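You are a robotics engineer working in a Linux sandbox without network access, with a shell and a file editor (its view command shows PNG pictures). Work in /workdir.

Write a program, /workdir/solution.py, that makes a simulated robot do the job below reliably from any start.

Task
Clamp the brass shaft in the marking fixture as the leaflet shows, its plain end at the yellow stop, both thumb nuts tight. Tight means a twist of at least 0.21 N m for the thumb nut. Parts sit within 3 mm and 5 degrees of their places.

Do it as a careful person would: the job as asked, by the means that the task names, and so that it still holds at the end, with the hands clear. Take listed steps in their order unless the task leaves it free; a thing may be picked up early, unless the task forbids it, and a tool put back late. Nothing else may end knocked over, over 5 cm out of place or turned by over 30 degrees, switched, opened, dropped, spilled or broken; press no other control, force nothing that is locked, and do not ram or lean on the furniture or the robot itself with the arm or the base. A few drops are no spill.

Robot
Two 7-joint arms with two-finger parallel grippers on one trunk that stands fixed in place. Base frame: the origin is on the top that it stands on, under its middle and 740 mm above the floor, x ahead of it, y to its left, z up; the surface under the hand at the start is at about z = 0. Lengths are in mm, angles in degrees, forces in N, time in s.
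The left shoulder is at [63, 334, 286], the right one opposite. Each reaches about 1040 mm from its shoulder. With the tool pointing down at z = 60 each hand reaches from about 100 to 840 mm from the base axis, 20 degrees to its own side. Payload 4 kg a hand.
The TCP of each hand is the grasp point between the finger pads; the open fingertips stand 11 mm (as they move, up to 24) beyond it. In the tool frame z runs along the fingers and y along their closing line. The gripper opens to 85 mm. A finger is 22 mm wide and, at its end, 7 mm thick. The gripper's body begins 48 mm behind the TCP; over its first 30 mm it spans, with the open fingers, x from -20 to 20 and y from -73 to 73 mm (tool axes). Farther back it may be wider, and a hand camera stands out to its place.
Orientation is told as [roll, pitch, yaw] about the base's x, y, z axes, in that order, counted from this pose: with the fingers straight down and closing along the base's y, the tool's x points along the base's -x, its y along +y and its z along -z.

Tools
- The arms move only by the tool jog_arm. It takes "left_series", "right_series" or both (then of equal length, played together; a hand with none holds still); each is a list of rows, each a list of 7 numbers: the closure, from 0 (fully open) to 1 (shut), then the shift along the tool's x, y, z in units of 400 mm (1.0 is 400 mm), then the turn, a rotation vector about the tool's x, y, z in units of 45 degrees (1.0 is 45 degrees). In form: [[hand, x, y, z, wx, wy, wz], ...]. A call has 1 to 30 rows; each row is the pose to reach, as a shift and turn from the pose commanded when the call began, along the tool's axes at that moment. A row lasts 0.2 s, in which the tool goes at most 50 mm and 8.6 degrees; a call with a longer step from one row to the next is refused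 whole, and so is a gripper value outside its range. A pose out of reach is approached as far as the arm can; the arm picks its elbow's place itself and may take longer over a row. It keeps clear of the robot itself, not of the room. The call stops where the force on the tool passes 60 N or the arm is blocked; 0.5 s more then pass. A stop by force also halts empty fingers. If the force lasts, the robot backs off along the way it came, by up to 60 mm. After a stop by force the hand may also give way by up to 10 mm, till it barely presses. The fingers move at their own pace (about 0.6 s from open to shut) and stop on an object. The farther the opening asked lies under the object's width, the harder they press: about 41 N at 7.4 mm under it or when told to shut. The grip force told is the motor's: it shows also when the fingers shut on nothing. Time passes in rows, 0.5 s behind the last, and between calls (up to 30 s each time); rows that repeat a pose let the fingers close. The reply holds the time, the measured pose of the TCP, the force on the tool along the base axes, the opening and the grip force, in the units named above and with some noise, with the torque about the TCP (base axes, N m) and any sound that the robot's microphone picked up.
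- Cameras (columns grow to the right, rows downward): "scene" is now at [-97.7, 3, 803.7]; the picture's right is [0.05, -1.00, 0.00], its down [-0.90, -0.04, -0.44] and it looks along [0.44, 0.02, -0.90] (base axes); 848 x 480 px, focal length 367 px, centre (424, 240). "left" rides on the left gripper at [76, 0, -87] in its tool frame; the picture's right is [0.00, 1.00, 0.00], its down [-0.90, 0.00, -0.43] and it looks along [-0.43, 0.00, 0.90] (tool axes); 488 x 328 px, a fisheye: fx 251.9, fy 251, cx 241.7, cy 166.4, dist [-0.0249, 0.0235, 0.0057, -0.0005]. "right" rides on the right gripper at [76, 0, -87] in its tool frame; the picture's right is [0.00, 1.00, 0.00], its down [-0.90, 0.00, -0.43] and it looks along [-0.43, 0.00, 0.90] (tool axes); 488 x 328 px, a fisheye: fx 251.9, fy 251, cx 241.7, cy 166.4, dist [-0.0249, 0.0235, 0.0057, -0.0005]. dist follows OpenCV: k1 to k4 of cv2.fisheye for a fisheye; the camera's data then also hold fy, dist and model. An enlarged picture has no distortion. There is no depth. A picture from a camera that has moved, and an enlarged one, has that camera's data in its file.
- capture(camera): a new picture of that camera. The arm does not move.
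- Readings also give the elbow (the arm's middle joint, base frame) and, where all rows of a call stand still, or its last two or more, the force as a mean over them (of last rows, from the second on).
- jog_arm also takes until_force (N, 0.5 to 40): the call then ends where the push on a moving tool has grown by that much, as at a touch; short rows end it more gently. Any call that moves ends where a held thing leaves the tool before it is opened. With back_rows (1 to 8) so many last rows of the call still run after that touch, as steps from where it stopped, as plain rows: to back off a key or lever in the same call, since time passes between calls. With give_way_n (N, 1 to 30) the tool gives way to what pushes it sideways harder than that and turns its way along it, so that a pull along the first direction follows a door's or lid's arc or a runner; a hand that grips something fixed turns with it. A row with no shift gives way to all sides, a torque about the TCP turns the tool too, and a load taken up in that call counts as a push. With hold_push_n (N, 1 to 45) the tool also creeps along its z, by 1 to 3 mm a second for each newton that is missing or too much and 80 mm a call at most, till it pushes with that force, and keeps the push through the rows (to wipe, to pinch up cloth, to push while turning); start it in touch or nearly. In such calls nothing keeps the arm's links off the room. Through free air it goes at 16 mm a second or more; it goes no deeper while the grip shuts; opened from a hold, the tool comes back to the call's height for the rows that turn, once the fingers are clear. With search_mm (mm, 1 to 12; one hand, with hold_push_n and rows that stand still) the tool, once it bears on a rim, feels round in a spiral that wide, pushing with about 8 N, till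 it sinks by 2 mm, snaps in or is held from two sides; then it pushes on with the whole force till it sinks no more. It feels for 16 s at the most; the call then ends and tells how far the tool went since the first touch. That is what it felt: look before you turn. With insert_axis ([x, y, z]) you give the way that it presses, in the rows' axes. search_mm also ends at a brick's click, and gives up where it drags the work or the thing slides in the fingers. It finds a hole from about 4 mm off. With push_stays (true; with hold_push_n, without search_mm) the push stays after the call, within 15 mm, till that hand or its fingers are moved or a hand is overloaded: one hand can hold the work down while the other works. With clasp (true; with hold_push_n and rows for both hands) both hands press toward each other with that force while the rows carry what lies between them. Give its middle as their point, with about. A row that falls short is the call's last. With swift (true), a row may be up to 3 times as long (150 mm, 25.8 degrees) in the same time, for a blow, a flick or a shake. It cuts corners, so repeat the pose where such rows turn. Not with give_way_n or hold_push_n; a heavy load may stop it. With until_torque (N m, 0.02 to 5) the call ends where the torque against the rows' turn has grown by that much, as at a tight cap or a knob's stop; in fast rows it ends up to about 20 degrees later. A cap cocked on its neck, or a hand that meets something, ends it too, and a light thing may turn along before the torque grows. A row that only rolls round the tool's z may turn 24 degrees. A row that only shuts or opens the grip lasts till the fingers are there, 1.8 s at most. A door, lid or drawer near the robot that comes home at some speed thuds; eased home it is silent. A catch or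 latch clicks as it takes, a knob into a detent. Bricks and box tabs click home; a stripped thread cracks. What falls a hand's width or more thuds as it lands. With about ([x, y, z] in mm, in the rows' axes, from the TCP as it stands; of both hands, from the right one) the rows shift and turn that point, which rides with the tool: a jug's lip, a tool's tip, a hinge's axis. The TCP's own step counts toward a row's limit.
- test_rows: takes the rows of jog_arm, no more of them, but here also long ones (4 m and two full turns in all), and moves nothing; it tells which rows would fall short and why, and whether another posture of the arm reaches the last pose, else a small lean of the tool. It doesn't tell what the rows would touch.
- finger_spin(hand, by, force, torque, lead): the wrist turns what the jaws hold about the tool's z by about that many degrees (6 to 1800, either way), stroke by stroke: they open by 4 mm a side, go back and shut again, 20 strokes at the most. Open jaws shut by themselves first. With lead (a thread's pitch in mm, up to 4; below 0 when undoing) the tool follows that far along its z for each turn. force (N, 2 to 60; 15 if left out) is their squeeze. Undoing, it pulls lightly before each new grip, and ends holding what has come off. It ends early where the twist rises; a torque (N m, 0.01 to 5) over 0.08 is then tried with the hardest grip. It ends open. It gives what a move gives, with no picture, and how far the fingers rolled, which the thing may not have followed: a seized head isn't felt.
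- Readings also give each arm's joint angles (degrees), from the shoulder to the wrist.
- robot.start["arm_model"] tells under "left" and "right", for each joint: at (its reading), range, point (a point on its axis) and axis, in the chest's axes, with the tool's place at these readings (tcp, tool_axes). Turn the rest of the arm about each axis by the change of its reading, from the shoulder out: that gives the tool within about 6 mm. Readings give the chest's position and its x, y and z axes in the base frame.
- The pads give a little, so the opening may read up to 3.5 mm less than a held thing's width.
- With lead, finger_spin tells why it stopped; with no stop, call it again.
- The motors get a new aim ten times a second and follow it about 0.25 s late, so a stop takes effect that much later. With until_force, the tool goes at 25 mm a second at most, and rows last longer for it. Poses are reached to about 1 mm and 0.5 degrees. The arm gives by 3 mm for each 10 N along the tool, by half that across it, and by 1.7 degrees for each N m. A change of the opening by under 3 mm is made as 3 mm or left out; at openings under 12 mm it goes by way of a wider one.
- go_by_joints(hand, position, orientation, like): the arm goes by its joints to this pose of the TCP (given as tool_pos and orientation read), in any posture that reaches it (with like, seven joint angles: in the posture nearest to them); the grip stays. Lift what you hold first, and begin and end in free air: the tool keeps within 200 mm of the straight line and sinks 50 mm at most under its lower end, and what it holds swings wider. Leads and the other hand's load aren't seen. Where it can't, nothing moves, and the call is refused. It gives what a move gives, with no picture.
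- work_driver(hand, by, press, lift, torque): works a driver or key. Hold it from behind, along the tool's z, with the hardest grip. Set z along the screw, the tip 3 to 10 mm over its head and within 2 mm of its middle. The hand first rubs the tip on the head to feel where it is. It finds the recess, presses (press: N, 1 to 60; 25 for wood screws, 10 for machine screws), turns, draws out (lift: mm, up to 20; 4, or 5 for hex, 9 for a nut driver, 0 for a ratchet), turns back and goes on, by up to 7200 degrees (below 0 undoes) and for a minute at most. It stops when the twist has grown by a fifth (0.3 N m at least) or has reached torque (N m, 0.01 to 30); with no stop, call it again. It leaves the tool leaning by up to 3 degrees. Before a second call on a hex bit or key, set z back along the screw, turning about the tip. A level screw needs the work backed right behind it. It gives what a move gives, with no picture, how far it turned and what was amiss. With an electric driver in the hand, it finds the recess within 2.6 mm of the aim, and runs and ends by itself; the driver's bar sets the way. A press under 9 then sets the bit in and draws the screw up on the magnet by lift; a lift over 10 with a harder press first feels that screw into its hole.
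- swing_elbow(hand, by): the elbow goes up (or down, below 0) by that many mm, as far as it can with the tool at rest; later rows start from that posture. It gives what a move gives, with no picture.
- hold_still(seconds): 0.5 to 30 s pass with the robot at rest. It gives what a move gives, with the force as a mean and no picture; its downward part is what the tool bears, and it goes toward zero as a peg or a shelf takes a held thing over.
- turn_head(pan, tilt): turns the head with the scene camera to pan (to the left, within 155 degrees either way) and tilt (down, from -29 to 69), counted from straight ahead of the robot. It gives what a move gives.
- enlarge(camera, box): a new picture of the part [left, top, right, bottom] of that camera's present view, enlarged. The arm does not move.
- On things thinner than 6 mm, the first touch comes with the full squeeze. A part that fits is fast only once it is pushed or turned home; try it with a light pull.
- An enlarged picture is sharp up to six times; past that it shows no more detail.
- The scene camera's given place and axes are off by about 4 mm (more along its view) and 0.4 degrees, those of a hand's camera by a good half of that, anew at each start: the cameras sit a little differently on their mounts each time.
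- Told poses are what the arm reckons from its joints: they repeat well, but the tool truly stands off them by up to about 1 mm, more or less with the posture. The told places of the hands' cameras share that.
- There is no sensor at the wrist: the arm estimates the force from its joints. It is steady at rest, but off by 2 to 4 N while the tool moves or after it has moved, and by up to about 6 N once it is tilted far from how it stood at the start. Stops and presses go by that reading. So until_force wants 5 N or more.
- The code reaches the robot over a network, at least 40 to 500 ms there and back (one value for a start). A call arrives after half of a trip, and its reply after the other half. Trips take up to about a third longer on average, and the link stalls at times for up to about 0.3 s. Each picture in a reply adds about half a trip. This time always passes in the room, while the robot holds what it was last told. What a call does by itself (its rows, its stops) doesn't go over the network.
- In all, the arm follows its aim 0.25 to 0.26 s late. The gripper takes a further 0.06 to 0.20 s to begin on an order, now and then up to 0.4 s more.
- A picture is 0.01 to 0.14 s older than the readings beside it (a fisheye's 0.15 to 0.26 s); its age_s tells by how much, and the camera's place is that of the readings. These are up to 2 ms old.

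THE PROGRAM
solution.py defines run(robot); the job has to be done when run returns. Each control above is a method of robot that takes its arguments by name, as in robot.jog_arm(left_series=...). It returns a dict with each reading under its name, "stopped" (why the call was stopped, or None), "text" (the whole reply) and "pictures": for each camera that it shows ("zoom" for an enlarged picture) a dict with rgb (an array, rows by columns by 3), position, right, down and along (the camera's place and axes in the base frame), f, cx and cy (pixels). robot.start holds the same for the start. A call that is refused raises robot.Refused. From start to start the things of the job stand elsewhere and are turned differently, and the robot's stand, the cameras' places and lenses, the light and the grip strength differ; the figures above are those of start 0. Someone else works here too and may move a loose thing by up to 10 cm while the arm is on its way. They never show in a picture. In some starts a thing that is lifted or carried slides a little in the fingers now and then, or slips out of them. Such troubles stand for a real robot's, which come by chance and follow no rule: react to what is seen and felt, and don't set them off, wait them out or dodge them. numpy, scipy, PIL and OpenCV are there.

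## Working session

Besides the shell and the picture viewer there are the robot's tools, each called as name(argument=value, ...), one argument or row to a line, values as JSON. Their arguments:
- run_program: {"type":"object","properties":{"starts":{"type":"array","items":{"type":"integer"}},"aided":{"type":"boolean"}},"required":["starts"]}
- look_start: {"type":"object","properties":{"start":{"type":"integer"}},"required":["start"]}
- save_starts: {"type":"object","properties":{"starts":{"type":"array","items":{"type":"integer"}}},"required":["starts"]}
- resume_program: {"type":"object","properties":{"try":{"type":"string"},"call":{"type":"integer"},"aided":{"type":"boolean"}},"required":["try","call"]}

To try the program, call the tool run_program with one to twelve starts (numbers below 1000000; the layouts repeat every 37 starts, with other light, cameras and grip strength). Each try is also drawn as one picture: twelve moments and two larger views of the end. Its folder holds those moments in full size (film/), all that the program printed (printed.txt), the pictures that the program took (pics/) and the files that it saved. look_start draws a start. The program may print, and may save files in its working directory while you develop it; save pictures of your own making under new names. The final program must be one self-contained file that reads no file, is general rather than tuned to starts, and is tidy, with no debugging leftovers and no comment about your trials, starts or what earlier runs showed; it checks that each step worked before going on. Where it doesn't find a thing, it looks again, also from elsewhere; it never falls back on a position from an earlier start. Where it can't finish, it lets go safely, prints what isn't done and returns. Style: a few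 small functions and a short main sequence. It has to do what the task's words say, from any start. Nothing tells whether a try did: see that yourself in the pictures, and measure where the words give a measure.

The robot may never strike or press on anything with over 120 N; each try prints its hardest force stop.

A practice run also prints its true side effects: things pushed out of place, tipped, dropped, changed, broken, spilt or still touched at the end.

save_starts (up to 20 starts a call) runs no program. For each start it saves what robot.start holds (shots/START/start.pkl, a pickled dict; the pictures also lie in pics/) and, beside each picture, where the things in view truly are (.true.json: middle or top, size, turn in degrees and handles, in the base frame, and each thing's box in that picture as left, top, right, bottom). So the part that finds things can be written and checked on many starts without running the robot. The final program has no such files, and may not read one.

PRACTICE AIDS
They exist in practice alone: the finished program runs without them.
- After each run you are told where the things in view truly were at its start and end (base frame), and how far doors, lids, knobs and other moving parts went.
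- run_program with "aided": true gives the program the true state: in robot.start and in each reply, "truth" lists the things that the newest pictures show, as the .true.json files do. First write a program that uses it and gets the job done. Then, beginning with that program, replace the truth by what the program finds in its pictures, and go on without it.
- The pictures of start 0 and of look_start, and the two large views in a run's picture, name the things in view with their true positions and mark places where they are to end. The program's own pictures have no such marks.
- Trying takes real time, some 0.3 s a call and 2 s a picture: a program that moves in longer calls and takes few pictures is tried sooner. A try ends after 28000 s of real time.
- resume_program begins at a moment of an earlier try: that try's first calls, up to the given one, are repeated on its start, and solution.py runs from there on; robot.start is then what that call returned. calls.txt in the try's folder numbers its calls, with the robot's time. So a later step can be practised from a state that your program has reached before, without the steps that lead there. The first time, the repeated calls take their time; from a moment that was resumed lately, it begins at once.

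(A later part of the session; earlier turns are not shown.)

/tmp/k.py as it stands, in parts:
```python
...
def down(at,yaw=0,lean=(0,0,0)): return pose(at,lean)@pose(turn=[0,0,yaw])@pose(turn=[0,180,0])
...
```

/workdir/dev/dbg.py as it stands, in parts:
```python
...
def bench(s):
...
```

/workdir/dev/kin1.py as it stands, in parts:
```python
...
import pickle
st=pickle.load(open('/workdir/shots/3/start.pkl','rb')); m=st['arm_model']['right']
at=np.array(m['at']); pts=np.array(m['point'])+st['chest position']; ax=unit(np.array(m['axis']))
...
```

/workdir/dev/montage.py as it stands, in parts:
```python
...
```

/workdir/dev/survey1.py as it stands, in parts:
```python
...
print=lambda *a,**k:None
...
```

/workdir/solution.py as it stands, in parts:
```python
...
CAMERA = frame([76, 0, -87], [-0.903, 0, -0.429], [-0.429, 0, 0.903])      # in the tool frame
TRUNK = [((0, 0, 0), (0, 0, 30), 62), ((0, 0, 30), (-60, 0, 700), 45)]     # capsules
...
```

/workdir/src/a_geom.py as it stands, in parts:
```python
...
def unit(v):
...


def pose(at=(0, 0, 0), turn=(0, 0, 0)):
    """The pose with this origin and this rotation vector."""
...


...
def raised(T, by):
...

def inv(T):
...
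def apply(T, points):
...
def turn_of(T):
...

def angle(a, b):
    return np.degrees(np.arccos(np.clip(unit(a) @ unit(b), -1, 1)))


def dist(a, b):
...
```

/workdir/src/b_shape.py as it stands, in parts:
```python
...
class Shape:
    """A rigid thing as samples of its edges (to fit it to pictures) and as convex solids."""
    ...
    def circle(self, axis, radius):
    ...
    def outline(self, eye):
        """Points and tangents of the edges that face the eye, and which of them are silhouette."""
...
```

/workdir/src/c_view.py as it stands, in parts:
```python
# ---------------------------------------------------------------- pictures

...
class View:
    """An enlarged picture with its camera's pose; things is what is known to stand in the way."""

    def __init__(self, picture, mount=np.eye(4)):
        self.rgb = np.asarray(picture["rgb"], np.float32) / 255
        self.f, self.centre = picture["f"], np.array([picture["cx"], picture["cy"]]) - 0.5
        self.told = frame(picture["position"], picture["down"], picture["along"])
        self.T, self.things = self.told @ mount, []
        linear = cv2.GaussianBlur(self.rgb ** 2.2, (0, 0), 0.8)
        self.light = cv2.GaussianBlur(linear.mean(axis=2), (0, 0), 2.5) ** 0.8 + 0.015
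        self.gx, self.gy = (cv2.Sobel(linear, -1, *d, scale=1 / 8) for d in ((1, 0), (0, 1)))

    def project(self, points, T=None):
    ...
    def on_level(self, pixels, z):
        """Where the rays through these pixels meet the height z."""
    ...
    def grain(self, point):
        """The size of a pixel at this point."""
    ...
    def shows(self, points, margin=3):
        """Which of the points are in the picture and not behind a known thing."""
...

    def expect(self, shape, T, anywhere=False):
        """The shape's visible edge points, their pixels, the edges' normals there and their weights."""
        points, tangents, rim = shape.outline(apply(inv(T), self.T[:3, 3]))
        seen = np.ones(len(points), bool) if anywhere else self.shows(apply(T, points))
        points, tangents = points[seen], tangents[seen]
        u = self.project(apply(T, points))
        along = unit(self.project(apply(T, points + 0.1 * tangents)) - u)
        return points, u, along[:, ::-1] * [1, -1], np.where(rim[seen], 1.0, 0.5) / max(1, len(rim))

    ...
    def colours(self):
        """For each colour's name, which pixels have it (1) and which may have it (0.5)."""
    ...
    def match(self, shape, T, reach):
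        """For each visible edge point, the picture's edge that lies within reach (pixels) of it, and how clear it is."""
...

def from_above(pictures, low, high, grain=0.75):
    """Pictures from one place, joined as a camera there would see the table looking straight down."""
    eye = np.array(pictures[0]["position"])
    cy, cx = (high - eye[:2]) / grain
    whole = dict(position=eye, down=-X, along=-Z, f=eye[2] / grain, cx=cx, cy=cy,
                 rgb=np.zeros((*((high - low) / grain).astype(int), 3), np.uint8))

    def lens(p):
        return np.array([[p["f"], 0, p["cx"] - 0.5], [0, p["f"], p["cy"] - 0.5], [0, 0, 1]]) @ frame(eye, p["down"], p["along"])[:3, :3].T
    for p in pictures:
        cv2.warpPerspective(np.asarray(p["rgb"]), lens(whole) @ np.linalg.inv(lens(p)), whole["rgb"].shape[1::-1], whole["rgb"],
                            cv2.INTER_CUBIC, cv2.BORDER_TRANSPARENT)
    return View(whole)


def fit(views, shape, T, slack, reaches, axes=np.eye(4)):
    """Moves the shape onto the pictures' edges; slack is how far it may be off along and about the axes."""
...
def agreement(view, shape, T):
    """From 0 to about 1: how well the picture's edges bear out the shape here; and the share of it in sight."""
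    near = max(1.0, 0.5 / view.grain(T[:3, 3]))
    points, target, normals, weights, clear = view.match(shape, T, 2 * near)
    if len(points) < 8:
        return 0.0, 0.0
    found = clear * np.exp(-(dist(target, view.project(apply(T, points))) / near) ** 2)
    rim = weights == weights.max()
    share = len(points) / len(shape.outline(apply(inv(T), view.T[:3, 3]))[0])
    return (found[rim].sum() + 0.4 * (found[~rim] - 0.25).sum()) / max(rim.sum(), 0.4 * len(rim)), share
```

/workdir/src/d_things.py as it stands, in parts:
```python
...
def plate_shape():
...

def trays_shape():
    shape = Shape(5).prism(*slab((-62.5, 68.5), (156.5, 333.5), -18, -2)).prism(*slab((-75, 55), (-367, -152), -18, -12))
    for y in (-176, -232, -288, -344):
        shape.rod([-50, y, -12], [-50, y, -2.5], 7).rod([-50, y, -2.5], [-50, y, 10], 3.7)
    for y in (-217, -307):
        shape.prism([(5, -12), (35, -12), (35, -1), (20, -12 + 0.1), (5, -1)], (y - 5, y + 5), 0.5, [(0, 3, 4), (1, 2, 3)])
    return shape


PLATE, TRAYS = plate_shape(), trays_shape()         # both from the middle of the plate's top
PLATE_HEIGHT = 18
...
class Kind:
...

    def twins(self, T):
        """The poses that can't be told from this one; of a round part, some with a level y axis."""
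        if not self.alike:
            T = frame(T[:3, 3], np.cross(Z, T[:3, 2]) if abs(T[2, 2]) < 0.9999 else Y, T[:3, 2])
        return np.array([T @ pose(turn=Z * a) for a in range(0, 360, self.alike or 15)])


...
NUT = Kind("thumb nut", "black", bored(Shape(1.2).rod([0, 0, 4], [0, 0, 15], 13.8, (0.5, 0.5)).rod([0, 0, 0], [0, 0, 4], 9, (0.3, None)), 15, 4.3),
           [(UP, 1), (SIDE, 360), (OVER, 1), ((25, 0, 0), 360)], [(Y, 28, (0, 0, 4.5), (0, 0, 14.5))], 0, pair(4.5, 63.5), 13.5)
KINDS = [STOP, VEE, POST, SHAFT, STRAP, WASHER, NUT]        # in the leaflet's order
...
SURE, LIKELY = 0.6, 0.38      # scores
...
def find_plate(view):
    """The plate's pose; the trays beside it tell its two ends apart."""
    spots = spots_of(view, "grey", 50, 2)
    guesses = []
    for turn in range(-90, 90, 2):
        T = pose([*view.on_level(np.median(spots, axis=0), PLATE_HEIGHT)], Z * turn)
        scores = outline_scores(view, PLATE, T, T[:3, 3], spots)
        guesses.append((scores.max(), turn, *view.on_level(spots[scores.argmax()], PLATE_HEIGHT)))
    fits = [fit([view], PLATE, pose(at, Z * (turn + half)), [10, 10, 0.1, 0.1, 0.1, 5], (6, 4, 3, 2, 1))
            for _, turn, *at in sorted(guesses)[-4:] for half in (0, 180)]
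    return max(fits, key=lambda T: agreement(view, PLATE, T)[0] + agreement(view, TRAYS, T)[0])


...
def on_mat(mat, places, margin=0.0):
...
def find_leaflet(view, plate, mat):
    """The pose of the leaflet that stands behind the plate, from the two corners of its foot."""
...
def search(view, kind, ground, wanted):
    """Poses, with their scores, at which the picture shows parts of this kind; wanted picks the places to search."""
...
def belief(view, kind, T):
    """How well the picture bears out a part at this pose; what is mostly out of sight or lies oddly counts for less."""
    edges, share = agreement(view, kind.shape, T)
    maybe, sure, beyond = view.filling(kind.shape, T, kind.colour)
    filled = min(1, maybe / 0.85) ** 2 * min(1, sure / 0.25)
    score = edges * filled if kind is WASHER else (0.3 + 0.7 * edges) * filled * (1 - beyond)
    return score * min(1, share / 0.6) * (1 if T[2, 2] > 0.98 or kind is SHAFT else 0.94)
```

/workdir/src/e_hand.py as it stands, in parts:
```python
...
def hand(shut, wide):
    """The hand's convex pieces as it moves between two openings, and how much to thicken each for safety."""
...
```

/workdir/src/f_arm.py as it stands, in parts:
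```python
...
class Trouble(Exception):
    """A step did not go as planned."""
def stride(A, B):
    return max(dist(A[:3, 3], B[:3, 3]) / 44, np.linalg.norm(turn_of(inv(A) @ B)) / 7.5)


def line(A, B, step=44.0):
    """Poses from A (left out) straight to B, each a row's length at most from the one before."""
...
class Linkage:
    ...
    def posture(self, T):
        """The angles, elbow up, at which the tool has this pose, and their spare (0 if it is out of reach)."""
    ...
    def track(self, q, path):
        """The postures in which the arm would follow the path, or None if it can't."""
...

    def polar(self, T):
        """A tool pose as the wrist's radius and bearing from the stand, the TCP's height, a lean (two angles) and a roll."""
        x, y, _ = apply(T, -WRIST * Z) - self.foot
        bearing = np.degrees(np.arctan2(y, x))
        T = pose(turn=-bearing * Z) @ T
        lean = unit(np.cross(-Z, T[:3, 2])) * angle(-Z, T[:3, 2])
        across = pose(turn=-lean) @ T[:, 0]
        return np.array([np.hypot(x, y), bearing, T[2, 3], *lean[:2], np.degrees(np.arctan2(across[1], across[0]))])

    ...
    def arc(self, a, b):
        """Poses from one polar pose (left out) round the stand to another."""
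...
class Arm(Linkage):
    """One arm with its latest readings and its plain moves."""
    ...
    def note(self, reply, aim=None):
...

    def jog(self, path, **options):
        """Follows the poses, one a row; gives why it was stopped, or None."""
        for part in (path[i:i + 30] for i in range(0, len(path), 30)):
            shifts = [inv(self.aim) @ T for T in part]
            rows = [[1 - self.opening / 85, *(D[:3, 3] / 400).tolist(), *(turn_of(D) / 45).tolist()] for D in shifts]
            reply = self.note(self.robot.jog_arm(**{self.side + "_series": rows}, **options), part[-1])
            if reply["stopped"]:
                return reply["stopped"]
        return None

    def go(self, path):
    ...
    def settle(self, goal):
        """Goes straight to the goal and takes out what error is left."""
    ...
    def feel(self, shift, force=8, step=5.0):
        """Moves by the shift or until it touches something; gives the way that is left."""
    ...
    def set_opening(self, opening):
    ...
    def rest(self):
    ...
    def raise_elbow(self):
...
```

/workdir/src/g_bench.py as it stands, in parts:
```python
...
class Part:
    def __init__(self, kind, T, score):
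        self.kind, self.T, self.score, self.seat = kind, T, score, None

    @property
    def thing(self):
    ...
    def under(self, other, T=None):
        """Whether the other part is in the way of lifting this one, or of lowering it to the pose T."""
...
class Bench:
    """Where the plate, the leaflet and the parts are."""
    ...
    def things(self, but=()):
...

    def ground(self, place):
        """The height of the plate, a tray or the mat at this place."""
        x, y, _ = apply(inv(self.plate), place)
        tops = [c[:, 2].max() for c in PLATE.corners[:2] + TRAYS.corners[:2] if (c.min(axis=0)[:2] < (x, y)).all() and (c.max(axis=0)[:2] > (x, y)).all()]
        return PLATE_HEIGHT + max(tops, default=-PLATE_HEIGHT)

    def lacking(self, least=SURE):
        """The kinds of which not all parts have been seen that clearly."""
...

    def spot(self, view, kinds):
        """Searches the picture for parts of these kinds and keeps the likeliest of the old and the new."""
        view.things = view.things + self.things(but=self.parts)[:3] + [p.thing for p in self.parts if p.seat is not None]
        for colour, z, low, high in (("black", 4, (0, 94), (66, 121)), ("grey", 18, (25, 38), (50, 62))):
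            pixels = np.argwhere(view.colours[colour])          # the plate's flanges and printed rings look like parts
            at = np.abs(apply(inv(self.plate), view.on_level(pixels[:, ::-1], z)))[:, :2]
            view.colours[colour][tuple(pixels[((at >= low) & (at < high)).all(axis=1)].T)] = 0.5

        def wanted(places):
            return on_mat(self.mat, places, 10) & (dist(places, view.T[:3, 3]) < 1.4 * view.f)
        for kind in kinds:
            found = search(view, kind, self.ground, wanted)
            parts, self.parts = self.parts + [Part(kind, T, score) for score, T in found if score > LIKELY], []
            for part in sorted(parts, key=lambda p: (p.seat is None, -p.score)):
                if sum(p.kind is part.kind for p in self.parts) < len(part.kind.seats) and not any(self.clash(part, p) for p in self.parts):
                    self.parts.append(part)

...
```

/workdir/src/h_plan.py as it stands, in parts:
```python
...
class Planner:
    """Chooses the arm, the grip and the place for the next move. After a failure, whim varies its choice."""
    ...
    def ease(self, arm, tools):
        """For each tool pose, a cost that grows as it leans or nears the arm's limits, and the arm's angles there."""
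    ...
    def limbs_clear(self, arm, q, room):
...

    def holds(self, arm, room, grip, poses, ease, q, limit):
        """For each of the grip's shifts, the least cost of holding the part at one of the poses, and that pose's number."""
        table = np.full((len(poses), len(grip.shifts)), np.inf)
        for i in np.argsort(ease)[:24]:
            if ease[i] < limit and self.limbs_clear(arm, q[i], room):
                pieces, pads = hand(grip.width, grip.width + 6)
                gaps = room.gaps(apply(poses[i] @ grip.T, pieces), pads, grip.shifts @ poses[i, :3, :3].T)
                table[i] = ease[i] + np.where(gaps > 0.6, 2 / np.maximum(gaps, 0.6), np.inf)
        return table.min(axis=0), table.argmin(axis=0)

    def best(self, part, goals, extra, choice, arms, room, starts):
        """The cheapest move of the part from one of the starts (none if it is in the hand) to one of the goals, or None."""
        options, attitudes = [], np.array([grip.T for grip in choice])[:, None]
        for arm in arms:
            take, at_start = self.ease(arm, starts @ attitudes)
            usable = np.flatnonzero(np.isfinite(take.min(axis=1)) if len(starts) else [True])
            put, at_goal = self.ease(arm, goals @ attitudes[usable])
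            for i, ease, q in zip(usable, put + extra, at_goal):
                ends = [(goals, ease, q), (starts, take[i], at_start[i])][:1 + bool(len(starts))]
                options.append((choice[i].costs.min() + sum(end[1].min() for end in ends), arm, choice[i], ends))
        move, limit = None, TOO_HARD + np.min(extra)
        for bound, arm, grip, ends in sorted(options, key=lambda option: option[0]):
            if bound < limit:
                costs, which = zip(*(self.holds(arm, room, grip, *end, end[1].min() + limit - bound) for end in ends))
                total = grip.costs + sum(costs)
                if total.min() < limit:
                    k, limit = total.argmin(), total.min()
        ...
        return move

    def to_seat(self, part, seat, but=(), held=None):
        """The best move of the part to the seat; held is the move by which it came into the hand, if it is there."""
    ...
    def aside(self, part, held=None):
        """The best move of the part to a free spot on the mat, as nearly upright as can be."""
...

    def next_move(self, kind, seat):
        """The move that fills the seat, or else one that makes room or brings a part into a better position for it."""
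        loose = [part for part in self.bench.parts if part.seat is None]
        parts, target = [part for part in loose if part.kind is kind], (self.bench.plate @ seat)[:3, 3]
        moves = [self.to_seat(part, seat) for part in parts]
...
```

```bash
cd /workdir && cp -r src old/src_c3 && python3 - <<'E'
import re
def sub(f,a,b):
    s=open(f).read(); assert s.count(a)==1,(f,a,s.count(a)); open(f,'w').write(s.replace(a,b))
# ---- bench
f='src/g_bench.py'
sub(f,'''    def __init__(self, kind, T, score):
        self.kind, self.T, self.score, self.seat = kind, T, score, None

''','''    """A part as it was last seen, and in which picture; seat is its place in the fixture once it is there."""

    def __init__(self, kind, T, score, view=None):
        self.kind, self.T, self.score, self.view, self.seat = kind, kind.levelled(T), score, view, None

    @property
    def middle(self):
        return apply(self.T, self.kind.shape.middle)

''')
s=open(f).read()
i=s.index('    def spot(self')
s=s[:i]+'''    def plate_in(self, view):
        """The plate's pose as a hand's picture has it."""
        view.things = view.robot + [part.thing for part in self.parts]
        return fit([view], PLATE, self.plate, [2, 2, 1, 0.2, 0.2, 0.5], (2, 1.5, 1, 0.5, 0.5))

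    def review(self, view, part):
        """Takes the part's pose and score from this picture, if it shows the part well enough."""
        shape = part.kind.shape
        if view.share(shape, part.T) > 0.7 and view.grain(part.middle) < max(0.7, part.view.grain(part.middle)):
            T = fit([view], shape, part.T, [5, 5, 5, 4, 4, 10], (5, 4, 3, 2, 1, 1, 0.5))
            if part.view.grain(part.middle) < 0.7 and dist(apply(T, shape.middle), part.middle) < 6:
                T = fit([view, part.view], shape, T, [3, 3, 3, 3, 3, 5], (2, 1, 0.5, 0.5))
            part.T, part.score, part.view = part.kind.levelled(T), belief(view, part.kind, T), view

    def spot(self, view, kinds):
        """Checks the known parts against the picture, searches it for parts of these kinds and keeps the likeliest."""
        view.things = view.robot + self.things(but=self.parts)[:3] + [p.thing for p in self.parts if p.seat is not None]
        for colour, z, low, high in (("black", 4, (0, 94), (66, 121)), ("grey", 18, (25, 38), (50, 62))):
            pixels = np.argwhere(view.colours[colour])          # the plate's flanges and printed rings look like parts
            at = np.abs(apply(inv(self.plate), view.on_level(pixels[:, ::-1], z)))[:, :2]
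            view.colours[colour][tuple(pixels[((at >= low) & (at < high)).all(axis=1)].T)] = 0.5

        def wanted(places):
            return on_mat(self.mat, places, 10) & (dist(places, view.T[:3, 3]) < 1.4 * view.f)
        for part in self.loose():
            self.review(view, part)
        found = [Part(kind, T, score - 0.02, view) for kind in kinds if sum(p.kind is kind and p.seat is not None for p in self.parts) < len(kind.seats)
                 for score, T in search(view, kind, self.ground, wanted)]
        parts, self.parts = self.parts + found, []
        for part in sorted(parts, key=lambda p: (p.seat is None, -p.score)):
            spare = sum(p.kind is part.kind for p in self.parts) >= len(part.kind.seats)
            if part.seat is not None or part.score > LIKELY and not spare and not any(self.clash(part, p) for p in self.parts):
                self.parts.append(part)

    @staticmethod
    def clash(a, b):
        """Whether two sightings can't both be true."""
        apart = dist(a.middle, b.middle)
        alike = a.kind.colour == b.kind.colour and apart < a.kind.shape.size + b.kind.shape.size
        return alike and (apart < 12 or a.under(b) and b.under(a)) or apart < 7


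'''
s=s.replace('''    def ground(self, place):''','''    def loose(self):
        return [part for part in self.parts if part.seat is None]

    def ground(self, place):''')
open(f,'w').write(s)
# ---- kinds
f='src/d_things.py'
sub(f,'''    def twins(self, T):''','''    def levelled(self, T):
        """The pose, set level about the part's middle if it nearly is."""
        ups = [s * axis for axis in T[:3, :3].T for s in (1, -1)] if self.alike else [
            T[:3, 2], -T[:3, 2], unit(Z - T[:3, 2] * T[2, 2])]
        up, middle = max(ups, key=lambda way: way[2]), apply(T, self.shape.middle)
        tilt = angle(up, Z)
        return pose(middle, unit(np.cross(up, Z)) * tilt) @ pose(-middle) @ T if tilt < 100 / self.shape.size ** 1.1 else T

    def twins(self, T):''')
# ---- views
f='src/c_view.py'
sub(f,'''    """An enlarged picture with its camera's pose; things is what is known to stand in the way."""

    def __init__(self, picture, mount=np.eye(4)):''','''    """An enlarged picture with its camera's pose; things is what is known to stand in the way, robot the arms' share of it."""

    def __init__(self, picture, robot, mount=np.eye(4)):''')
sub(f,"self.T, self.things = self.told @ mount, []","self.T, self.robot, self.things = self.told @ mount, robot, robot")
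sub(f,'''    def expect(self, shape''','''    def share(self, shape, T):
        """The share of the shape's outline that is in sight."""
        return self.shows(apply(T, shape.outline(apply(inv(T), self.T[:3, 3]))[0])).mean()

    def expect(self, shape''')
sub(f,"def from_above(pictures, low, high, grain=0.75):","def from_above(pictures, robot, low, high, grain=0.75):")
sub(f,"return View(whole)","return View(whole, robot)")
sub(f,"how well the picture's edges bear out the shape here; and the share of it in sight.","how well the picture's edges bear out the shape here.")
sub(f,"        return 0.0, 0.0\n","        return 0.0\n")
sub(f,"    share = len(points) / len(shape.outline(apply(inv(T), view.T[:3, 3]))[0])\n","")
sub(f,"0.4 * len(rim)), share","0.4 * len(rim))")
f='src/d_things.py'
sub(f,"agreement(view, PLATE, T)[0] + agreement(view, TRAYS, T)[0]","agreement(view, PLATE, T) + agreement(view, TRAYS, T)")
sub(f,"edges, share = agreement(view, kind.shape, T)","edges, share = agreement(view, kind.shape, T), view.share(kind.shape, T)")
sub(f,'''def trays_shape():
    shape = Shape(5).prism''','''def add_trays(shape):
    shape.prism''')
sub(f,"PLATE, TRAYS = plate_shape(), trays_shape()         # both from the middle of the plate's top",
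"PLATE, TRAYS, BOTH = plate_shape(), add_trays(Shape(5)), add_trays(plate_shape())       # from the middle of the plate's top")
sub(f,"agreement(view, PLATE, T) + agreement(view, TRAYS, T)","agreement(view, BOTH, T)")
# ---- arm
f='src/f_arm.py'
sub(f,'''    def jog(self, path''','''    def picture(self, point, radius):
        """An enlarged picture of what lies within the radius of the point."""
        lens, way = self.robot.start["pictures"][self.side], apply(inv(self.T @ CAMERA), point)
        middle = [lens["cx"], lens["cy"]] + lens["f"] * unit(way[:2]) * np.radians(angle(way, Z))
        side = int(np.clip(2 * lens["f"] * np.arctan2(radius, dist(way, 0)), 82, 300))
        low = np.clip(middle - side / 2, 0, np.array(np.shape(lens["rgb"])[1::-1]) - side).astype(int)
        return self.robot.enlarge(camera=self.side, box=[*low.tolist(), *(low + side).tolist()])["pictures"]["zoom"]

    def jog(self, path''')
# ---- planner
f='src/h_plan.py'
sub(f,'''    def holds(self, arm''','''    def route(self, arm, goal, held):
        """A clear path to the goal: straight up, round the stand and straight down."""
        room, (pieces, pads) = self.room([held.part] if held else ()), hand(arm.opening, arm.opening)
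        if held:
            load = apply(inv(held.grasp), held.part.kind.shape.pieces)
            pieces, pads = np.vstack([pieces, load]), np.r_[pads, np.zeros(len(load))]
        a, b = arm.polar(arm.aim, arm.q), arm.polar(goal, arm.posture(goal)[0])
        for radius, height in itertools.product((0, 340, 270), (0, 120, 160, 210, 270, 330)):
            ends = [np.r_[c[:2], max(c[2], height), c[3:]] for c in (a, b)]
            stops = [a, ends[0], *(np.array([radius, c[1], c[2], 0, 0, c[5]]) for c in ends if radius), ends[1], b]
            legs = [arm.arc(*two) for two in itertools.pairwise(stops)]
            path, across = sum(legs, []), slice(len(legs[0]) - 1, 1 - len(legs[-1]) or None)
            if all(room.gaps(apply(T, pieces), pads + 12)[0] > 0 for T in path[across]):
                postures = arm.track(arm.q, path)
                if postures and all(self.limbs_clear(arm, q, room) for q in postures[across]):
                    return path
        raise Trouble(f"the {arm.side} arm found no clear path")

    def viewpoints(self, arms, point, away):
        """Arms with clear poses, easy ones first and each unlike those before, whose cameras face the point from this far."""
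        room, (pieces, pads) = self.room(), hand(85, 85)
        tools = np.array([pose(point, Z * a) @ pose(turn=Y * (180 + lean)) @ pose(-apply(CAMERA, Z * away))
                          for a in range(0, 360, 15) for lean in range(-45, 46, 15)])
        costs, q = map(np.array, zip(*(self.ease(arm, tools) for arm in arms)))
        while np.isfinite(costs).any():
            i, k = np.unravel_index(costs.argmin(), costs.shape)
            costs[i, k] = np.inf
            if room.gaps(apply(tools[k], pieces), pads + 15)[0] > 0 and self.limbs_clear(arms[i], q[i, k], room):
                yield arms[i], tools[k]
                costs += 4 * np.exp(-(turns(tools, tools[k]) / 70) ** 2)

    def holds(self, arm''')
sub(f,'''            take, at_start = self.ease(arm, starts @ attitudes)
''','''            take, at_start = self.ease(arm, starts @ attitudes)
            take += np.minimum(turns(starts @ attitudes, arm.T) / 60, 0.4)
''')
sub(f,'''            put, at_goal = self.ease(arm, goals @ attitudes[usable])
''','''            put, at_goal = self.ease(arm, goals @ attitudes[usable])
            put += np.minimum(turns(goals @ attitudes[usable], arm.T) / 30, 1.5) * (not len(starts))
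''')
sub(f,"loose = [part for part in self.bench.parts if part.seat is None]","loose = self.bench.loose()")
f='src/a_geom.py'
sub(f,'''def angle(a, b):''','''def turns(A, B):
    """The angles by which poses are turned against each other."""
    return np.degrees(np.arccos(np.clip((np.sum(A[..., :3, :3] * B[..., :3, :3], axis=(-1, -2)) - 1) / 2, -1, 1)))


def angle(a, b):''')
f='src/f_arm.py'
sub(f,"np.linalg.norm(turn_of(inv(A) @ B)) / 7.5","turns(A, B) / 7.5")
sub(f,'''    def polar(self, T):
        """A tool pose as the wrist's radius and bearing from the stand, the TCP's height, a lean (two angles) and a roll."""''',
'''    def polar(self, T, q):
        """A tool pose as the wrist's radius and bearing from the stand, the TCP's height, a lean (two angles) and a roll."""''')
sub(f,'''        return np.array([np.hypot(x, y), bearing, T[2, 3], *lean[:2], np.degrees(np.arctan2(across[1], across[0]))])''',
'''        roll = np.degrees(np.arctan2(across[1], across[0]))
        return np.array([np.hypot(x, y), bearing, T[2, 3], *lean[:2], roll + 360 * round((q[6] * self.axes[6, 2] - roll) / 360)])''')
E
cat > src/i_look.py <<'E'
# ---------------------------------------------------------------- moving about and looking

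AREA = np.array([[-110, -740], [620, 700]])       # the part of the table that is searched


class Scout:
    """Parks the arms, finds the bench, and moves one arm at a time over it. held is the move whose part is in a hand."""

    def __init__(self, robot):
        self.robot, self.arms, self.held = robot, (Arm(robot, "left"), Arm(robot, "right")), None
        for arm in self.arms:
            arm.go(line(arm.T, raised(arm.T, max(0, arm.parking[2, 3] - arm.T[2, 3]))))
            arm.raise_elbow()
        for arm in sorted(self.arms, key=lambda arm: -abs(arm.T[1, 3])):
            arm.go(arm.arc(arm.polar(arm.aim, arm.q), arm.polar(arm.parking, np.zeros(7))))
            arm.raise_elbow()
        robot.turn_head(pan=0, tilt=69)
        self.bench = Bench(self.overview())
        self.planner = Planner(self.bench, self.arms)

    def travel(self, arm, goal):
        for other in self.arms:
            if other is not arm:
                self.park(other)
        if dist(arm.aim[:2, 3], goal[:2, 3]) < 6 and turns(arm.aim, goal) < 8:
            arm.go(line(arm.aim, goal))
        else:
            arm.go(self.planner.route(arm, goal, self.held))
            arm.raise_elbow()

    def park(self, arm):
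        if stride(arm.aim, arm.parking) > 0.5:
            arm.go(self.planner.route(arm, arm.parking, None))
            arm.raise_elbow()
            arm.set_opening(85)

    def in_the_way(self):
        return [(TRUNK, np.eye(4))] + [thing for arm in self.arms for thing in arm.in_the_way()]

    def look(self, arm, point, radius):
        arm.rest()
        return View(arm.picture(point, radius), self.in_the_way(), arm.mount)

    def overview(self):
        """The whole area from the head's camera, joined from six enlarged pictures."""
        view = View(self.robot.capture(camera="scene")["pictures"]["scene"], [])
        whole = np.array(view.rgb.shape[1::-1])
        corners = np.clip(view.project(list(itertools.product(*AREA.T, [0]))), 0, whole)
        low, high = corners.min(axis=0), corners.max(axis=0)
        size = whole * ((high - low + [16, 8]) / (whole * [3, 2])).max()
        tiles = itertools.product(*map(np.linspace, low, high - size, (3, 2)))
        boxes = [np.r_[corner, corner + size].round().astype(int).tolist() for corner in tiles]
        return from_above([self.robot.enlarge(camera="scene", box=box)["pictures"]["zoom"] for box in boxes], self.in_the_way(), *AREA)

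    def calibrate(self, arm):
        """Finds how the hand's camera sits on its mount, and the plate's true pose, from three views of the plate."""
        sights, marks = [], np.array(list(itertools.product((-50, 50), (-80, 80), [0])))
        for _, tool in itertools.islice(self.planner.viewpoints([arm], self.bench.plate[:3, 3], 270), 3):
            self.travel(arm, tool)
            view = self.look(arm, self.bench.plate[:3, 3], 140)
            guesses = [fit([view], PLATE, pose([x, y, 0]) @ self.bench.plate, [8, 8, 2, 0.3, 0.3, 2], (6, 4, 2))
                       for x, y in itertools.product((-10, 0, 10), repeat=2)]
            plate = fit([view], PLATE, max(guesses, key=lambda T: agreement(view, PLATE, T)), [5, 5, 5, 1, 1, 1], (2, 1, 1, 0.5, 0.5))
            if agreement(view, PLATE, plate) > 0.3:
                sights.append((view.told, apply(inv(view.T) @ plate, marks)))
        if len(sights) < 2:
            raise Trouble(f"the {arm.side} hand's camera did not find the plate")

        def misses(x):
            found = [apply(told @ pose(x[4:7], x[7:]), seen) for told, seen in sights]
            return np.r_[np.ravel(found - apply(pose(x[:3], x[3] * Z), marks)), (x[2] - PLATE_HEIGHT) * 3, x[4:7] / 3, x[7:] * 3]
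        x = least_squares(misses, np.r_[self.bench.plate[:3, 3], turn_of(self.bench.plate)[2], np.zeros(6)]).x
        self.bench.plate, arm.mount = pose(x[:3], x[3] * Z), pose(x[4:7], x[7:])

    def survey(self):
        """Looks from the head, then from the parked hands, then from closer by, until every part is found."""
        for arm in self.arms:
            self.park(arm)
        view = self.overview()
        view.T = self.bench.plate @ inv(fit([view], BOTH, self.bench.plate, [10, 10, 8, 0.4, 0.4, 1], (10, 8, 6, 4, 3, 2, 1, 1))) @ view.T
        self.bench.leaflet = find_leaflet(view, self.bench.plate, self.bench.mat)
        self.bench.spot(view, self.bench.lacking())
        for arm in self.arms:
            self.bench.spot(self.look(arm, apply(arm.T @ CAMERA, [0, -70, 400]), 220), KINDS)
        places = [np.array([x, y, 0]) for y in (-500, -250, 0, 250, 500) for x in (170, 400)]
        for _ in range(2 * len(places)):
            doubtful = [p.middle for p in self.bench.loose() if p.score < SURE and p.view.grain(p.middle) > 0.5]
            if not self.bench.lacking() or not doubtful + places:
                break
            point, away, radius = (doubtful[0], 230, 80) if doubtful else (places.pop(), 380, 200)
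            for arm, tool in itertools.islice(self.planner.viewpoints(self.arms, point, away), 1):
                self.travel(arm, tool)
                self.bench.spot(self.look(arm, point, radius), self.bench.lacking())
E
cat > src/j_work.py <<'E'


# ---------------------------------------------------------------- taking and putting

HIGH, LOW = 110, 45         # heights over a grip from which the part is looked at
PITCH, TORQUE = 1.25, 0.3


class Fitter(Scout):
    """Takes the parts and puts them in their places."""

    def approach(self, kind, seat):
        """Plans and looks by turns, from ever closer, until the hand is just over the part; gives the move."""
        for _ in range(12):
            if kind in self.bench.lacking(LIKELY):
                self.survey()
            move = self.planner.next_move(kind, seat)
            arm, part, tool = move.arm, move.part, move.start @ move.grasp
            over = dist(arm.T[:2, 3], tool[:2, 3]) < 25 and dist(part.view.T[:3, 3], apply(arm.T, CAMERA[:3, 3])) < 10
            if over and stride(arm.T, raised(tool, LOW)) < 0.3 + turns(arm.T, tool) / 7.5 < 1.6:
                return move
            if not over:
                self.travel(arm, raised(tool, HIGH))
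                arm.set_opening(85)
                self.bench.spot(self.look(arm, part.middle, 120), KINDS)
            else:
                self.travel(arm, raised(tool, max(LOW, arm.T[2, 3] - tool[2, 3])))
                arm.set_opening(self.planner.opening(move, move.start))
                arm.go(line(arm.aim, raised(tool, LOW)))
                self.bench.spot(self.look(arm, part.middle, part.kind.shape.size + 20), [part.kind])
        raise Trouble(f"the {kind.name} could not be made out")

    def take(self, move):
        arm, tool = move.arm, move.start @ move.grasp
        arm.set_opening(self.planner.opening(move, move.start))
        arm.settle(raised(tool, LOW))
        short = arm.feel(-LOW * Z)
        if short > 3:
            raise Trouble(f"the fingers met something on their way to the {move.part.kind.name}")
        arm.set_opening(move.width - 8)
        if not -4.5 < arm.width - move.width < 2:
            raise Trouble(f"the fingers did not close squarely on the {move.part.kind.name}")
        self.held = move
        arm.go(line(arm.aim, raised(arm.aim, LOW), 12))

    def check_hold(self, target):
        """Measures how the part sits in the fingers and where the plate is, and plans the rest of the move again."""
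        move = self.held
        arm, part, shape = move.arm, move.part, move.part.kind.shape
        part.T = arm.T @ inv(move.grasp)
        view = self.look(arm, (part.middle + target) / 2, dist(part.middle, target) / 2 + shape.size + 20)
        part.T = fit([view], shape, arm.T @ inv(move.grasp), [3, 0.5, 3, 0.5, 6, 0.7], (4, 3, 2, 1, 1, 0.5, 0.5), arm.T)
        if arm.width < move.width - 4.5 or belief(view, part.kind, part.T) < 0.2:
            raise Trouble(f"the {part.kind.name} is not in the fingers as it was taken")
        self.held = move = move._replace(grasp=inv(part.T) @ arm.T)
        if move.seat is not None:
            self.bench.plate = self.bench.plate_in(view)
            again = self.planner.to_seat(part, move.seat, held=move)
            self.held = again or self.planner.aside(part, move) or move

    def put(self):
        """Brings the held part over its place, lowers it until it bears and lets go."""
        for height in (35, 4):
            move = self.held
            arm, kind = move.arm, move.part.kind
            entry = kind.entry * (move.seat is not None)
            self.travel(arm, raised(move.goal @ move.grasp, entry + height))
            self.check_hold(apply(raised(move.goal, entry), kind.shape.middle))
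        move = self.held
        tool = move.goal @ move.grasp
        arm.settle(raised(tool, entry + 4))
        if kind is NUT and entry:
            arm.feel(-7 * Z, 6, 2)
            self.tighten(move)
        else:
            short = arm.feel(-(entry + 5) * Z, 8, 3)
            if short > 3:
                raise Trouble(f"the {kind.name} did not go down to its place")
            arm.set_opening(self.planner.opening(move, move.goal))
        self.held, move.part.T = None, move.goal
        arm.go(line(arm.aim, raised(tool, HIGH - 30), 20))
        self.confirm(move)

    def tighten(self, move):
        arm = move.arm
        for _ in range(8):
            reply = arm.note(self.robot.finger_spin(hand=arm.side, by=1800, lead=PITCH, torque=TORQUE))
            if reply["stopped"]:
                break
        arm.opening = round(arm.width)

    def confirm(self, move):
        """Looks at the part that was put down; it counts as seated if it lies as its seat asks."""
        part = move.part
        view = self.look(move.arm, part.middle, part.kind.shape.size + 40)
        self.bench.plate, part.view = self.bench.plate_in(view), view
        self.bench.spot(view, [])
        if move.seat is not None and part in self.bench.parts and part.kind.misfit(part.T, self.bench.plate @ move.seat) < 0.7:
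            part.seat = move.seat
E
python3 - <<'E'
def sub(f,a,b):
    s=open(f).read(); assert s.count(a)==1,(f,a,s.count(a)); open(f,'w').write(s.replace(a,b))
sub('/workdir/src/d_things.py','''    def twins(self, T):''','''    def misfit(self, T, seat):
        """How far the pose is from the seat, in shares of what is allowed (3 mm, 5 degrees)."""
        turn = turns(self.twins(T), seat).min() if self.alike else angle(T[:3, 2], seat[:3, 2])
        return max(dist(apply(T, self.shape.middle), apply(seat, self.shape.middle)) / 3, turn / 5)

    def twins(self, T):''')
sub('/workdir/src/h_plan.py','''    def holds(self, arm''','''    def opening(self, move, T):
        """How far the fingers may open round the part at this pose."""
        room = self.room([move.part])
        for opening in (move.width + 16, move.width + 10, move.width + 6):
            pieces, pads = hand(move.width, opening)
            gaps = room.gaps(apply(T @ move.grasp, pieces), pads)[0]
            if gaps > 3:
                break
        return opening

    def holds(self, arm''')
E
cat > dev/debug.py <<'E'
# ---- development wrapper (not part of the final program)
import pickle, time, traceback, builtins, os
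np.set_printoptions(suppress=True, linewidth=200, precision=1)
LOG=open('log.txt','a'); STATE={'n':0,'t0':time.time(),'clock':0,'calls':0}; VIEWS=[]
def say(*a):
    LOG.write(f"[{STATE['clock']:.0f}s c{STATE['calls']}] "+' '.join(str(x) for x in a)+'\n'); LOG.flush()
def p6(T): return '('+' '.join(f'{v:.1f}' for v in T[:3,3])+' | '+' '.join(f'{v:.1f}' for v in turn_of(T))+')'
def pp(p): return f"{p.kind.name.split()[-1]}({' '.join(f'{v:.1f}' for v in p.middle)} T{angle(p.T[:3,2],Z):.0f} s{p.score:.2f})"
def draw(view,items,name):
    im=np.ascontiguousarray((view.rgb[:,:,::-1]*255).astype(np.uint8)); keep=view.things
    for sh,T in items:
        view.things=view.robot+[t for t in keep if t[0] is not sh]
        _,u,_,w=view.expect(sh,T)
        for p,ww in list(zip(u,w))[::2]: cv2.circle(im,tuple(np.round(p*8).astype(int)),6,(255,0,255) if ww==w.max() else (255,255,0),-1,cv2.LINE_AA,3)
    view.things=keep; STATE['n']+=1; name=f"v{STATE['n']:03d}_{name}"; cv2.putText(im,name,(3,14),0,.5,(0,255,255),1); cv2.imwrite(name+'.jpg',im,[1,90]); return name
def wrap(cls,name,before=None,after=None):
    f=getattr(cls,name)
    def g(self,*a,**k):
        b=before(self,*a,**k) if before else None
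        r=f(self,*a,**k)
        if after: after(self,r,b,*a,**k)
        return r
    setattr(cls,name,g)
def dump_view(v): return dict(rgb=(v.rgb*255+.5).astype(np.uint8),f=v.f,centre=v.centre,told=v.told,T=v.T)
def dump_bench(B): return dict(plate=B.plate,mat=B.mat,leaflet=B.leaflet,parts=[(KINDS.index(p.kind),p.T,p.score,p.seat) for p in B.parts])
def record(name,view,**k):
    J=STATE['job']; pickle.dump(dict(view=dump_view(view),arms=[(a.q,a.T,a.width) for a in J.arms],truth=STATE.get('truth'),**k),open(name+'.pkl','wb'))
def after_spot(B,r,b,view,kinds):
    n=draw(view,[p.thing for p in B.parts],'spot'); record(n,view,before=b,after=dump_bench(B),kinds=[KINDS.index(k) for k in kinds])
    say(n,' '.join(pp(p) for p in B.parts if p.view is view),'lack',[k.name for k in B.lacking()])
wrap(Bench,'spot',lambda B,*a:dump_bench(B),after_spot)
def after_look(J,v,b,*a): STATE['view']=v
wrap(Scout,'look',None,after_look)
wrap(Scout,'overview',lambda J:STATE.update(job=J))
wrap(Scout,'calibrate',None,lambda J,r,b,arm:say('cal',arm.side,'mount',p6(arm.mount),'plate',p6(J.bench.plate)))
def pm(m): return f"{pp(m.part)} {'seat' if m.seat is not None else 'ASIDE'} {m.arm.side} w{m.width} c{m.cost:.1f} L{angle((m.start@m.grasp)[:3,2],-Z):.0f}/{angle((m.goal@m.grasp)[:3,2],-Z):.0f}"
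wrap(Planner,'next_move',None,lambda P,m,b,*a:say('plan',pm(m)))
_ch=Fitter.check_hold
def check_hold(J,*a):
    m=J.held; P0=J.bench.plate; before=dump_bench(J.bench)
    try: return _ch(J,*a)
    finally:
        v=STATE['view']; n=draw(v,[m.part.thing,(PLATE,J.bench.plate)],'hold'); record(n,v,before=before,grasp=m.grasp,kind=KINDS.index(m.part.kind),side=m.arm.side,T=m.part.T,width=m.width)
        mid=pose(apply(inv(m.grasp),m.part.kind.shape.middle)); v.things=v.robot
        say(n,'slip',p6(inv(mid)@inv(m.arm.T)@m.part.T@m.grasp@mid),f'b{belief(v,m.part.kind,m.part.T):.2f} w{m.arm.width}','plate',p6(inv(P0)@J.bench.plate),pm(J.held) if J.held else None)
Fitter.check_hold=check_hold
wrap(Arm,'feel',None,lambda A,r,b,s,*a,**k:say('feel',s,f'left {r:.1f}','F',A.force))
wrap(Fitter,'take',None,lambda J,r,b,m:say('took w',m.arm.width))
wrap(Fitter,'confirm',None,lambda J,r,b,m:say('confirm',pp(m.part),'SEATED' if m.part.seat is not None else 'loose',p6(inv(m.goal)@m.part.T)))
class Spy:
    def __init__(s,robot):
        s.robot=robot; s.start=robot.start; s.Refused=robot.Refused; STATE['truth']=robot.start.get('truth')
        pickle.dump({k:v for k,v in robot.start.items() if k!='pictures'},open('start.pkl','wb'))
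    def __getattr__(s,name):
        def call(**k):
            STATE['calls']+=1; r=getattr(s.robot,name)(**k); STATE['clock']=r.get('clock',STATE['clock'])
            if r.get('truth'): STATE['truth']=r['truth']
            extra=[l for l in r['text'].splitlines() if not re.match(r'(clock|left_|right_|chest|head pan)',l)]
            if name=='finger_spin' or r.get('stopped') or 'sound' in r['text']: say(name,'stopped:',r.get('stopped'),'|',' '.join(extra)[:400])
            return r
        return call
import re
_run=run
def run(robot):
    try: _run(Spy(robot))
    except Exception: say(traceback.format_exc()); builtins.print('CRASH',traceback.format_exc()[-300:])
    say('end real',round(time.time()-STATE['t0']))
E
cat > dev/main1.py <<'E'
def run(robot):
    job = Fitter(robot)
    for arm in job.arms:
        job.calibrate(arm)
    job.survey()
    for kind in KINDS:
        for seat in kind.seats:
            while not any(p.seat is seat for p in job.bench.parts):
                job.take(job.approach(kind, seat))
                job.put()
E
dev/build.sh "dev/main1.py dev/debug.py"
```

```text
1345 solution.py
```

run_program(
  starts=[0],
  aided=true,
)

```text
start 0: the program ran to its end; ended at 261 s after 135 calls; force stops 0; side effects: none; picture: runs/013_start0/film.png
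truly, at the start (base frame, mm): end stop middle [171.0, 252.0, 26.0], turned -96.0 degrees; turned brass shaft middle [422.0, -191.0, 13.0], turned -11.0 degrees; vee block middle [440.0, 423.0, 21.0], turned -107.0 degrees; heel post middle [401.0, 84.0, 27.0], turned 159.0 degrees; clamp strap middle [172.0, -291.0, 8.0], turned 52.0 degrees; thick washer middle [308.0, -83.0, 9.0], turned -80.0 degrees; vee block middle [127.0, 182.0, 21.0], turned -139.0 degrees; heel post middle [459.0, 216.0, 27.0], turned 153.0 degrees; clamp strap middle [434.0, 17.0, 8.0], turned -33.0 degrees; thick washer middle [265.0, -119.0, 9.0], turned -88.0 degrees; thumb nut middle [317.0, -190.0, 14.0], turned 104.0 degrees; thumb nut middle [304.0, -300.0, 8.0], turned -134.0 degrees; leaflet middle [601.0, 118.0, 133.0], turned -93.0 degrees
truly, at the end (base frame, mm): end stop middle [280.0, 20.0, 33.0], turned -90.0 degrees; turned brass shaft middle [422.0, -191.0, 13.0], turned -11.0 degrees; vee block middle [440.0, 423.0, 21.0], turned -107.0 degrees; heel post middle [401.0, 84.0, 27.0], turned 159.0 degrees; clamp strap middle [172.0, -291.0, 8.0], turned 52.0 degrees; thick washer middle [308.0, -83.0, 9.0], turned -80.0 degrees; vee block middle [127.0, 182.0, 21.0], turned -139.0 degrees; heel post middle [459.0, 216.0, 27.0], turned 153.0 degrees; clamp strap middle [434.0, 17.0, 8.0], turned -33.0 degrees; thick washer middle [265.0, -119.0, 9.0], turned -88.0 degrees; thumb nut middle [317.0, -190.0, 14.0], turned 104.0 degrees; thumb nut middle [304.0, -300.0, 8.0], turned -134.0 degrees; leaflet middle [601.0, 118.0, 133.0], turned -93.0 degrees
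CRASH      ~~~~^^^^^^^^^^^^
  File "solution.py", line 1277, in run
    job.take(job.approach(kind, seat))
             ~~~~~~~~~~~~^^^^^^^^^^^^
  File "solution.py", line 1200, in approach
    raise Trouble(f"the {kind.name} could not be made out")
<run_path>.Trouble: the vee block could not be made out
```

```bash
cd /workdir/runs/013_start0 && cut -c1-260 log.txt | head -70; ls | head -5; head -5 calls.txt
```

```text
[54s c25] cal left mount (-0.4 0.2 -1.2 | 0.1 -0.0 -0.0) plate (303.3 95.0 18.0 | 0.0 0.0 0.0)
[94s c39] cal right mount (0.6 -0.7 1.0 | 0.1 -0.1 -0.1) plate (305.3 94.3 18.0 | 0.0 0.0 -0.2)
[104s c49] v001_spot strap(172.2 -291.3 6.0 T3 s0.98) stop(171.3 251.2 25.2 T0 s0.96) strap(434.9 16.1 6.9 T0 s0.91) washer(307.5 -83.1 9.4 T0 s0.90) block(441.3 422.8 20.1 T0 s0.87) washer(264.7 -119.1 9.4 T0 s0.86) block(128.1 182.3 18.3 T0 s0.86) post(401.9
[122s c51] v002_spot  lack []
[126s c53] v003_spot  lack []
[126s c53] plan stop(171.3 251.2 25.2 T0 s0.96) seat right w40 c1.8 L7/8
[144s c58] v004_spot block(127.0 181.5 20.4 T0 s0.96) stop(171.0 250.9 25.5 T0 s0.93) lack []
[144s c58] plan stop(171.0 250.9 25.5 T0 s0.93) seat right w40 c1.4 L8/8
[155s c63] v005_spot stop(171.0 251.0 25.9 T0 s0.90) lack []
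[155s c63] plan stop(171.0 251.0 25.9 T0 s0.90) seat right w40 c1.4 L8/8
[164s c68] feel [ -0.  -0. -45.] left -0.8 F [0.1 0.6 0. ]
[168s c70] took w 40.0
[172s c73] v006_hold slip (0.1 0.1 0.2 | -0.0 -1.2 0.1) b0.86 w40.0 plate (-0.1 -0.4 -0.1 | 0.0 -0.1 -0.1) stop(280.1 19.5 78.2 T1 s0.90) seat right w40 c0.6 L9/9
[175s c76] v007_hold slip (0.0 0.1 0.2 | -0.0 0.0 0.0) b0.86 w40.0 plate (0.0 -0.0 -0.3 | 0.0 -0.0 -0.0) stop(279.7 18.9 46.5 T0 s0.90) seat right w40 c0.6 L9/9
[182s c81] feel [ -0.  -0. -15.] left 1.1 F [1.3 0.1 2.4]
[186s c85] v008_spot stop(280.1 18.3 31.1 T0 s0.93) washer(308.1 -81.6 9.9 T0 s0.67) lack []
[186s c85] confirm stop(280.1 18.3 31.1 T0 s0.93) SEATED (-0.1 0.7 -1.7 | 0.0 -0.1 0.4)
[186s c85] plan block(441.3 422.8 20.1 T0 s0.87) seat left w40 c7.1 L15/15
[202s c91] v009_spot  lack []
[202s c91] plan block(441.3 422.8 20.1 T0 s0.87) seat left w40 c6.9 L15/15
[207s c95] v010_spot  lack []
[207s c95] plan block(441.3 422.8 20.1 T0 s0.87) seat left w40 c6.9 L15/15
[212s c99] v011_spot  lack []
[212s c99] plan block(441.3 422.8 20.1 T0 s0.87) seat left w40 c6.9 L15/15
[218s c103] v012_spot  lack []
[218s c103] plan block(441.3 422.8 20.1 T0 s0.87) seat left w40 c6.9 L15/15
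[224s c107] v013_spot  lack []
[224s c107] plan block(441.3 422.8 20.1 T0 s0.87) seat left w40 c6.9 L15/15
[229s c111] v014_spot  lack []
[229s c111] plan block(441.3 422.8 20.1 T0 s0.87) seat left w40 c6.9 L15/15
[234s c115] v015_spot  lack []
[234s c115] plan block(441.3 422.8 20.1 T0 s0.87) seat left w40 c6.9 L15/15
[240s c119] v016_spot  lack []
[240s c119] plan block(441.3 422.8 20.1 T0 s0.87) seat left w40 c6.9 L15/15
[245s c123] v017_spot  lack []
[245s c123] plan block(441.3 422.8 20.1 T0 s0.87) seat left w40 c6.9 L15/15
[250s c127] v018_spot  lack []
[250s c127] plan block(441.3 422.8 20.1 T0 s0.87) seat left w40 c6.9 L15/15
[255s c131] v019_spot  lack []
[255s c131] plan block(441.3 422.8 20.1 T0 s0.87) seat left w40 c6.9 L15/15
[260s c135] v020_spot  lack []
[260s c135] Traceback (most recent call last):
  File "solution.py", line 1343, in run
    try: _run(Spy(robot))
         ~~~~^^^^^^^^^^^^
  File "solution.py", line 1277, in run
    job.take(job.approach(kind, seat))
             ~~~~~~~~~~~~^^^^^^^^^^^^
  File "solution.py", line 1200, in approach
    raise Trouble(f"the {kind.name} could not be made out")
<run_path>.Trouble: the vee block could not be made out

[260s c135] end real 366
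calls.txt
film
film.png
log.txt
pics
1 0.9 s jog_arm
2 3.9 s swing_elbow
3 4.9 s jog_arm
4 9.0 s jog_arm
5 15.8 s jog_arm
```

```bash
cd /workdir/runs/013_start0 && ../../dev/py ../../dev/montage.py /tmp/m.jpg 4 0.8 v00[2-9]*.jpg
```

```text
(no output)
```

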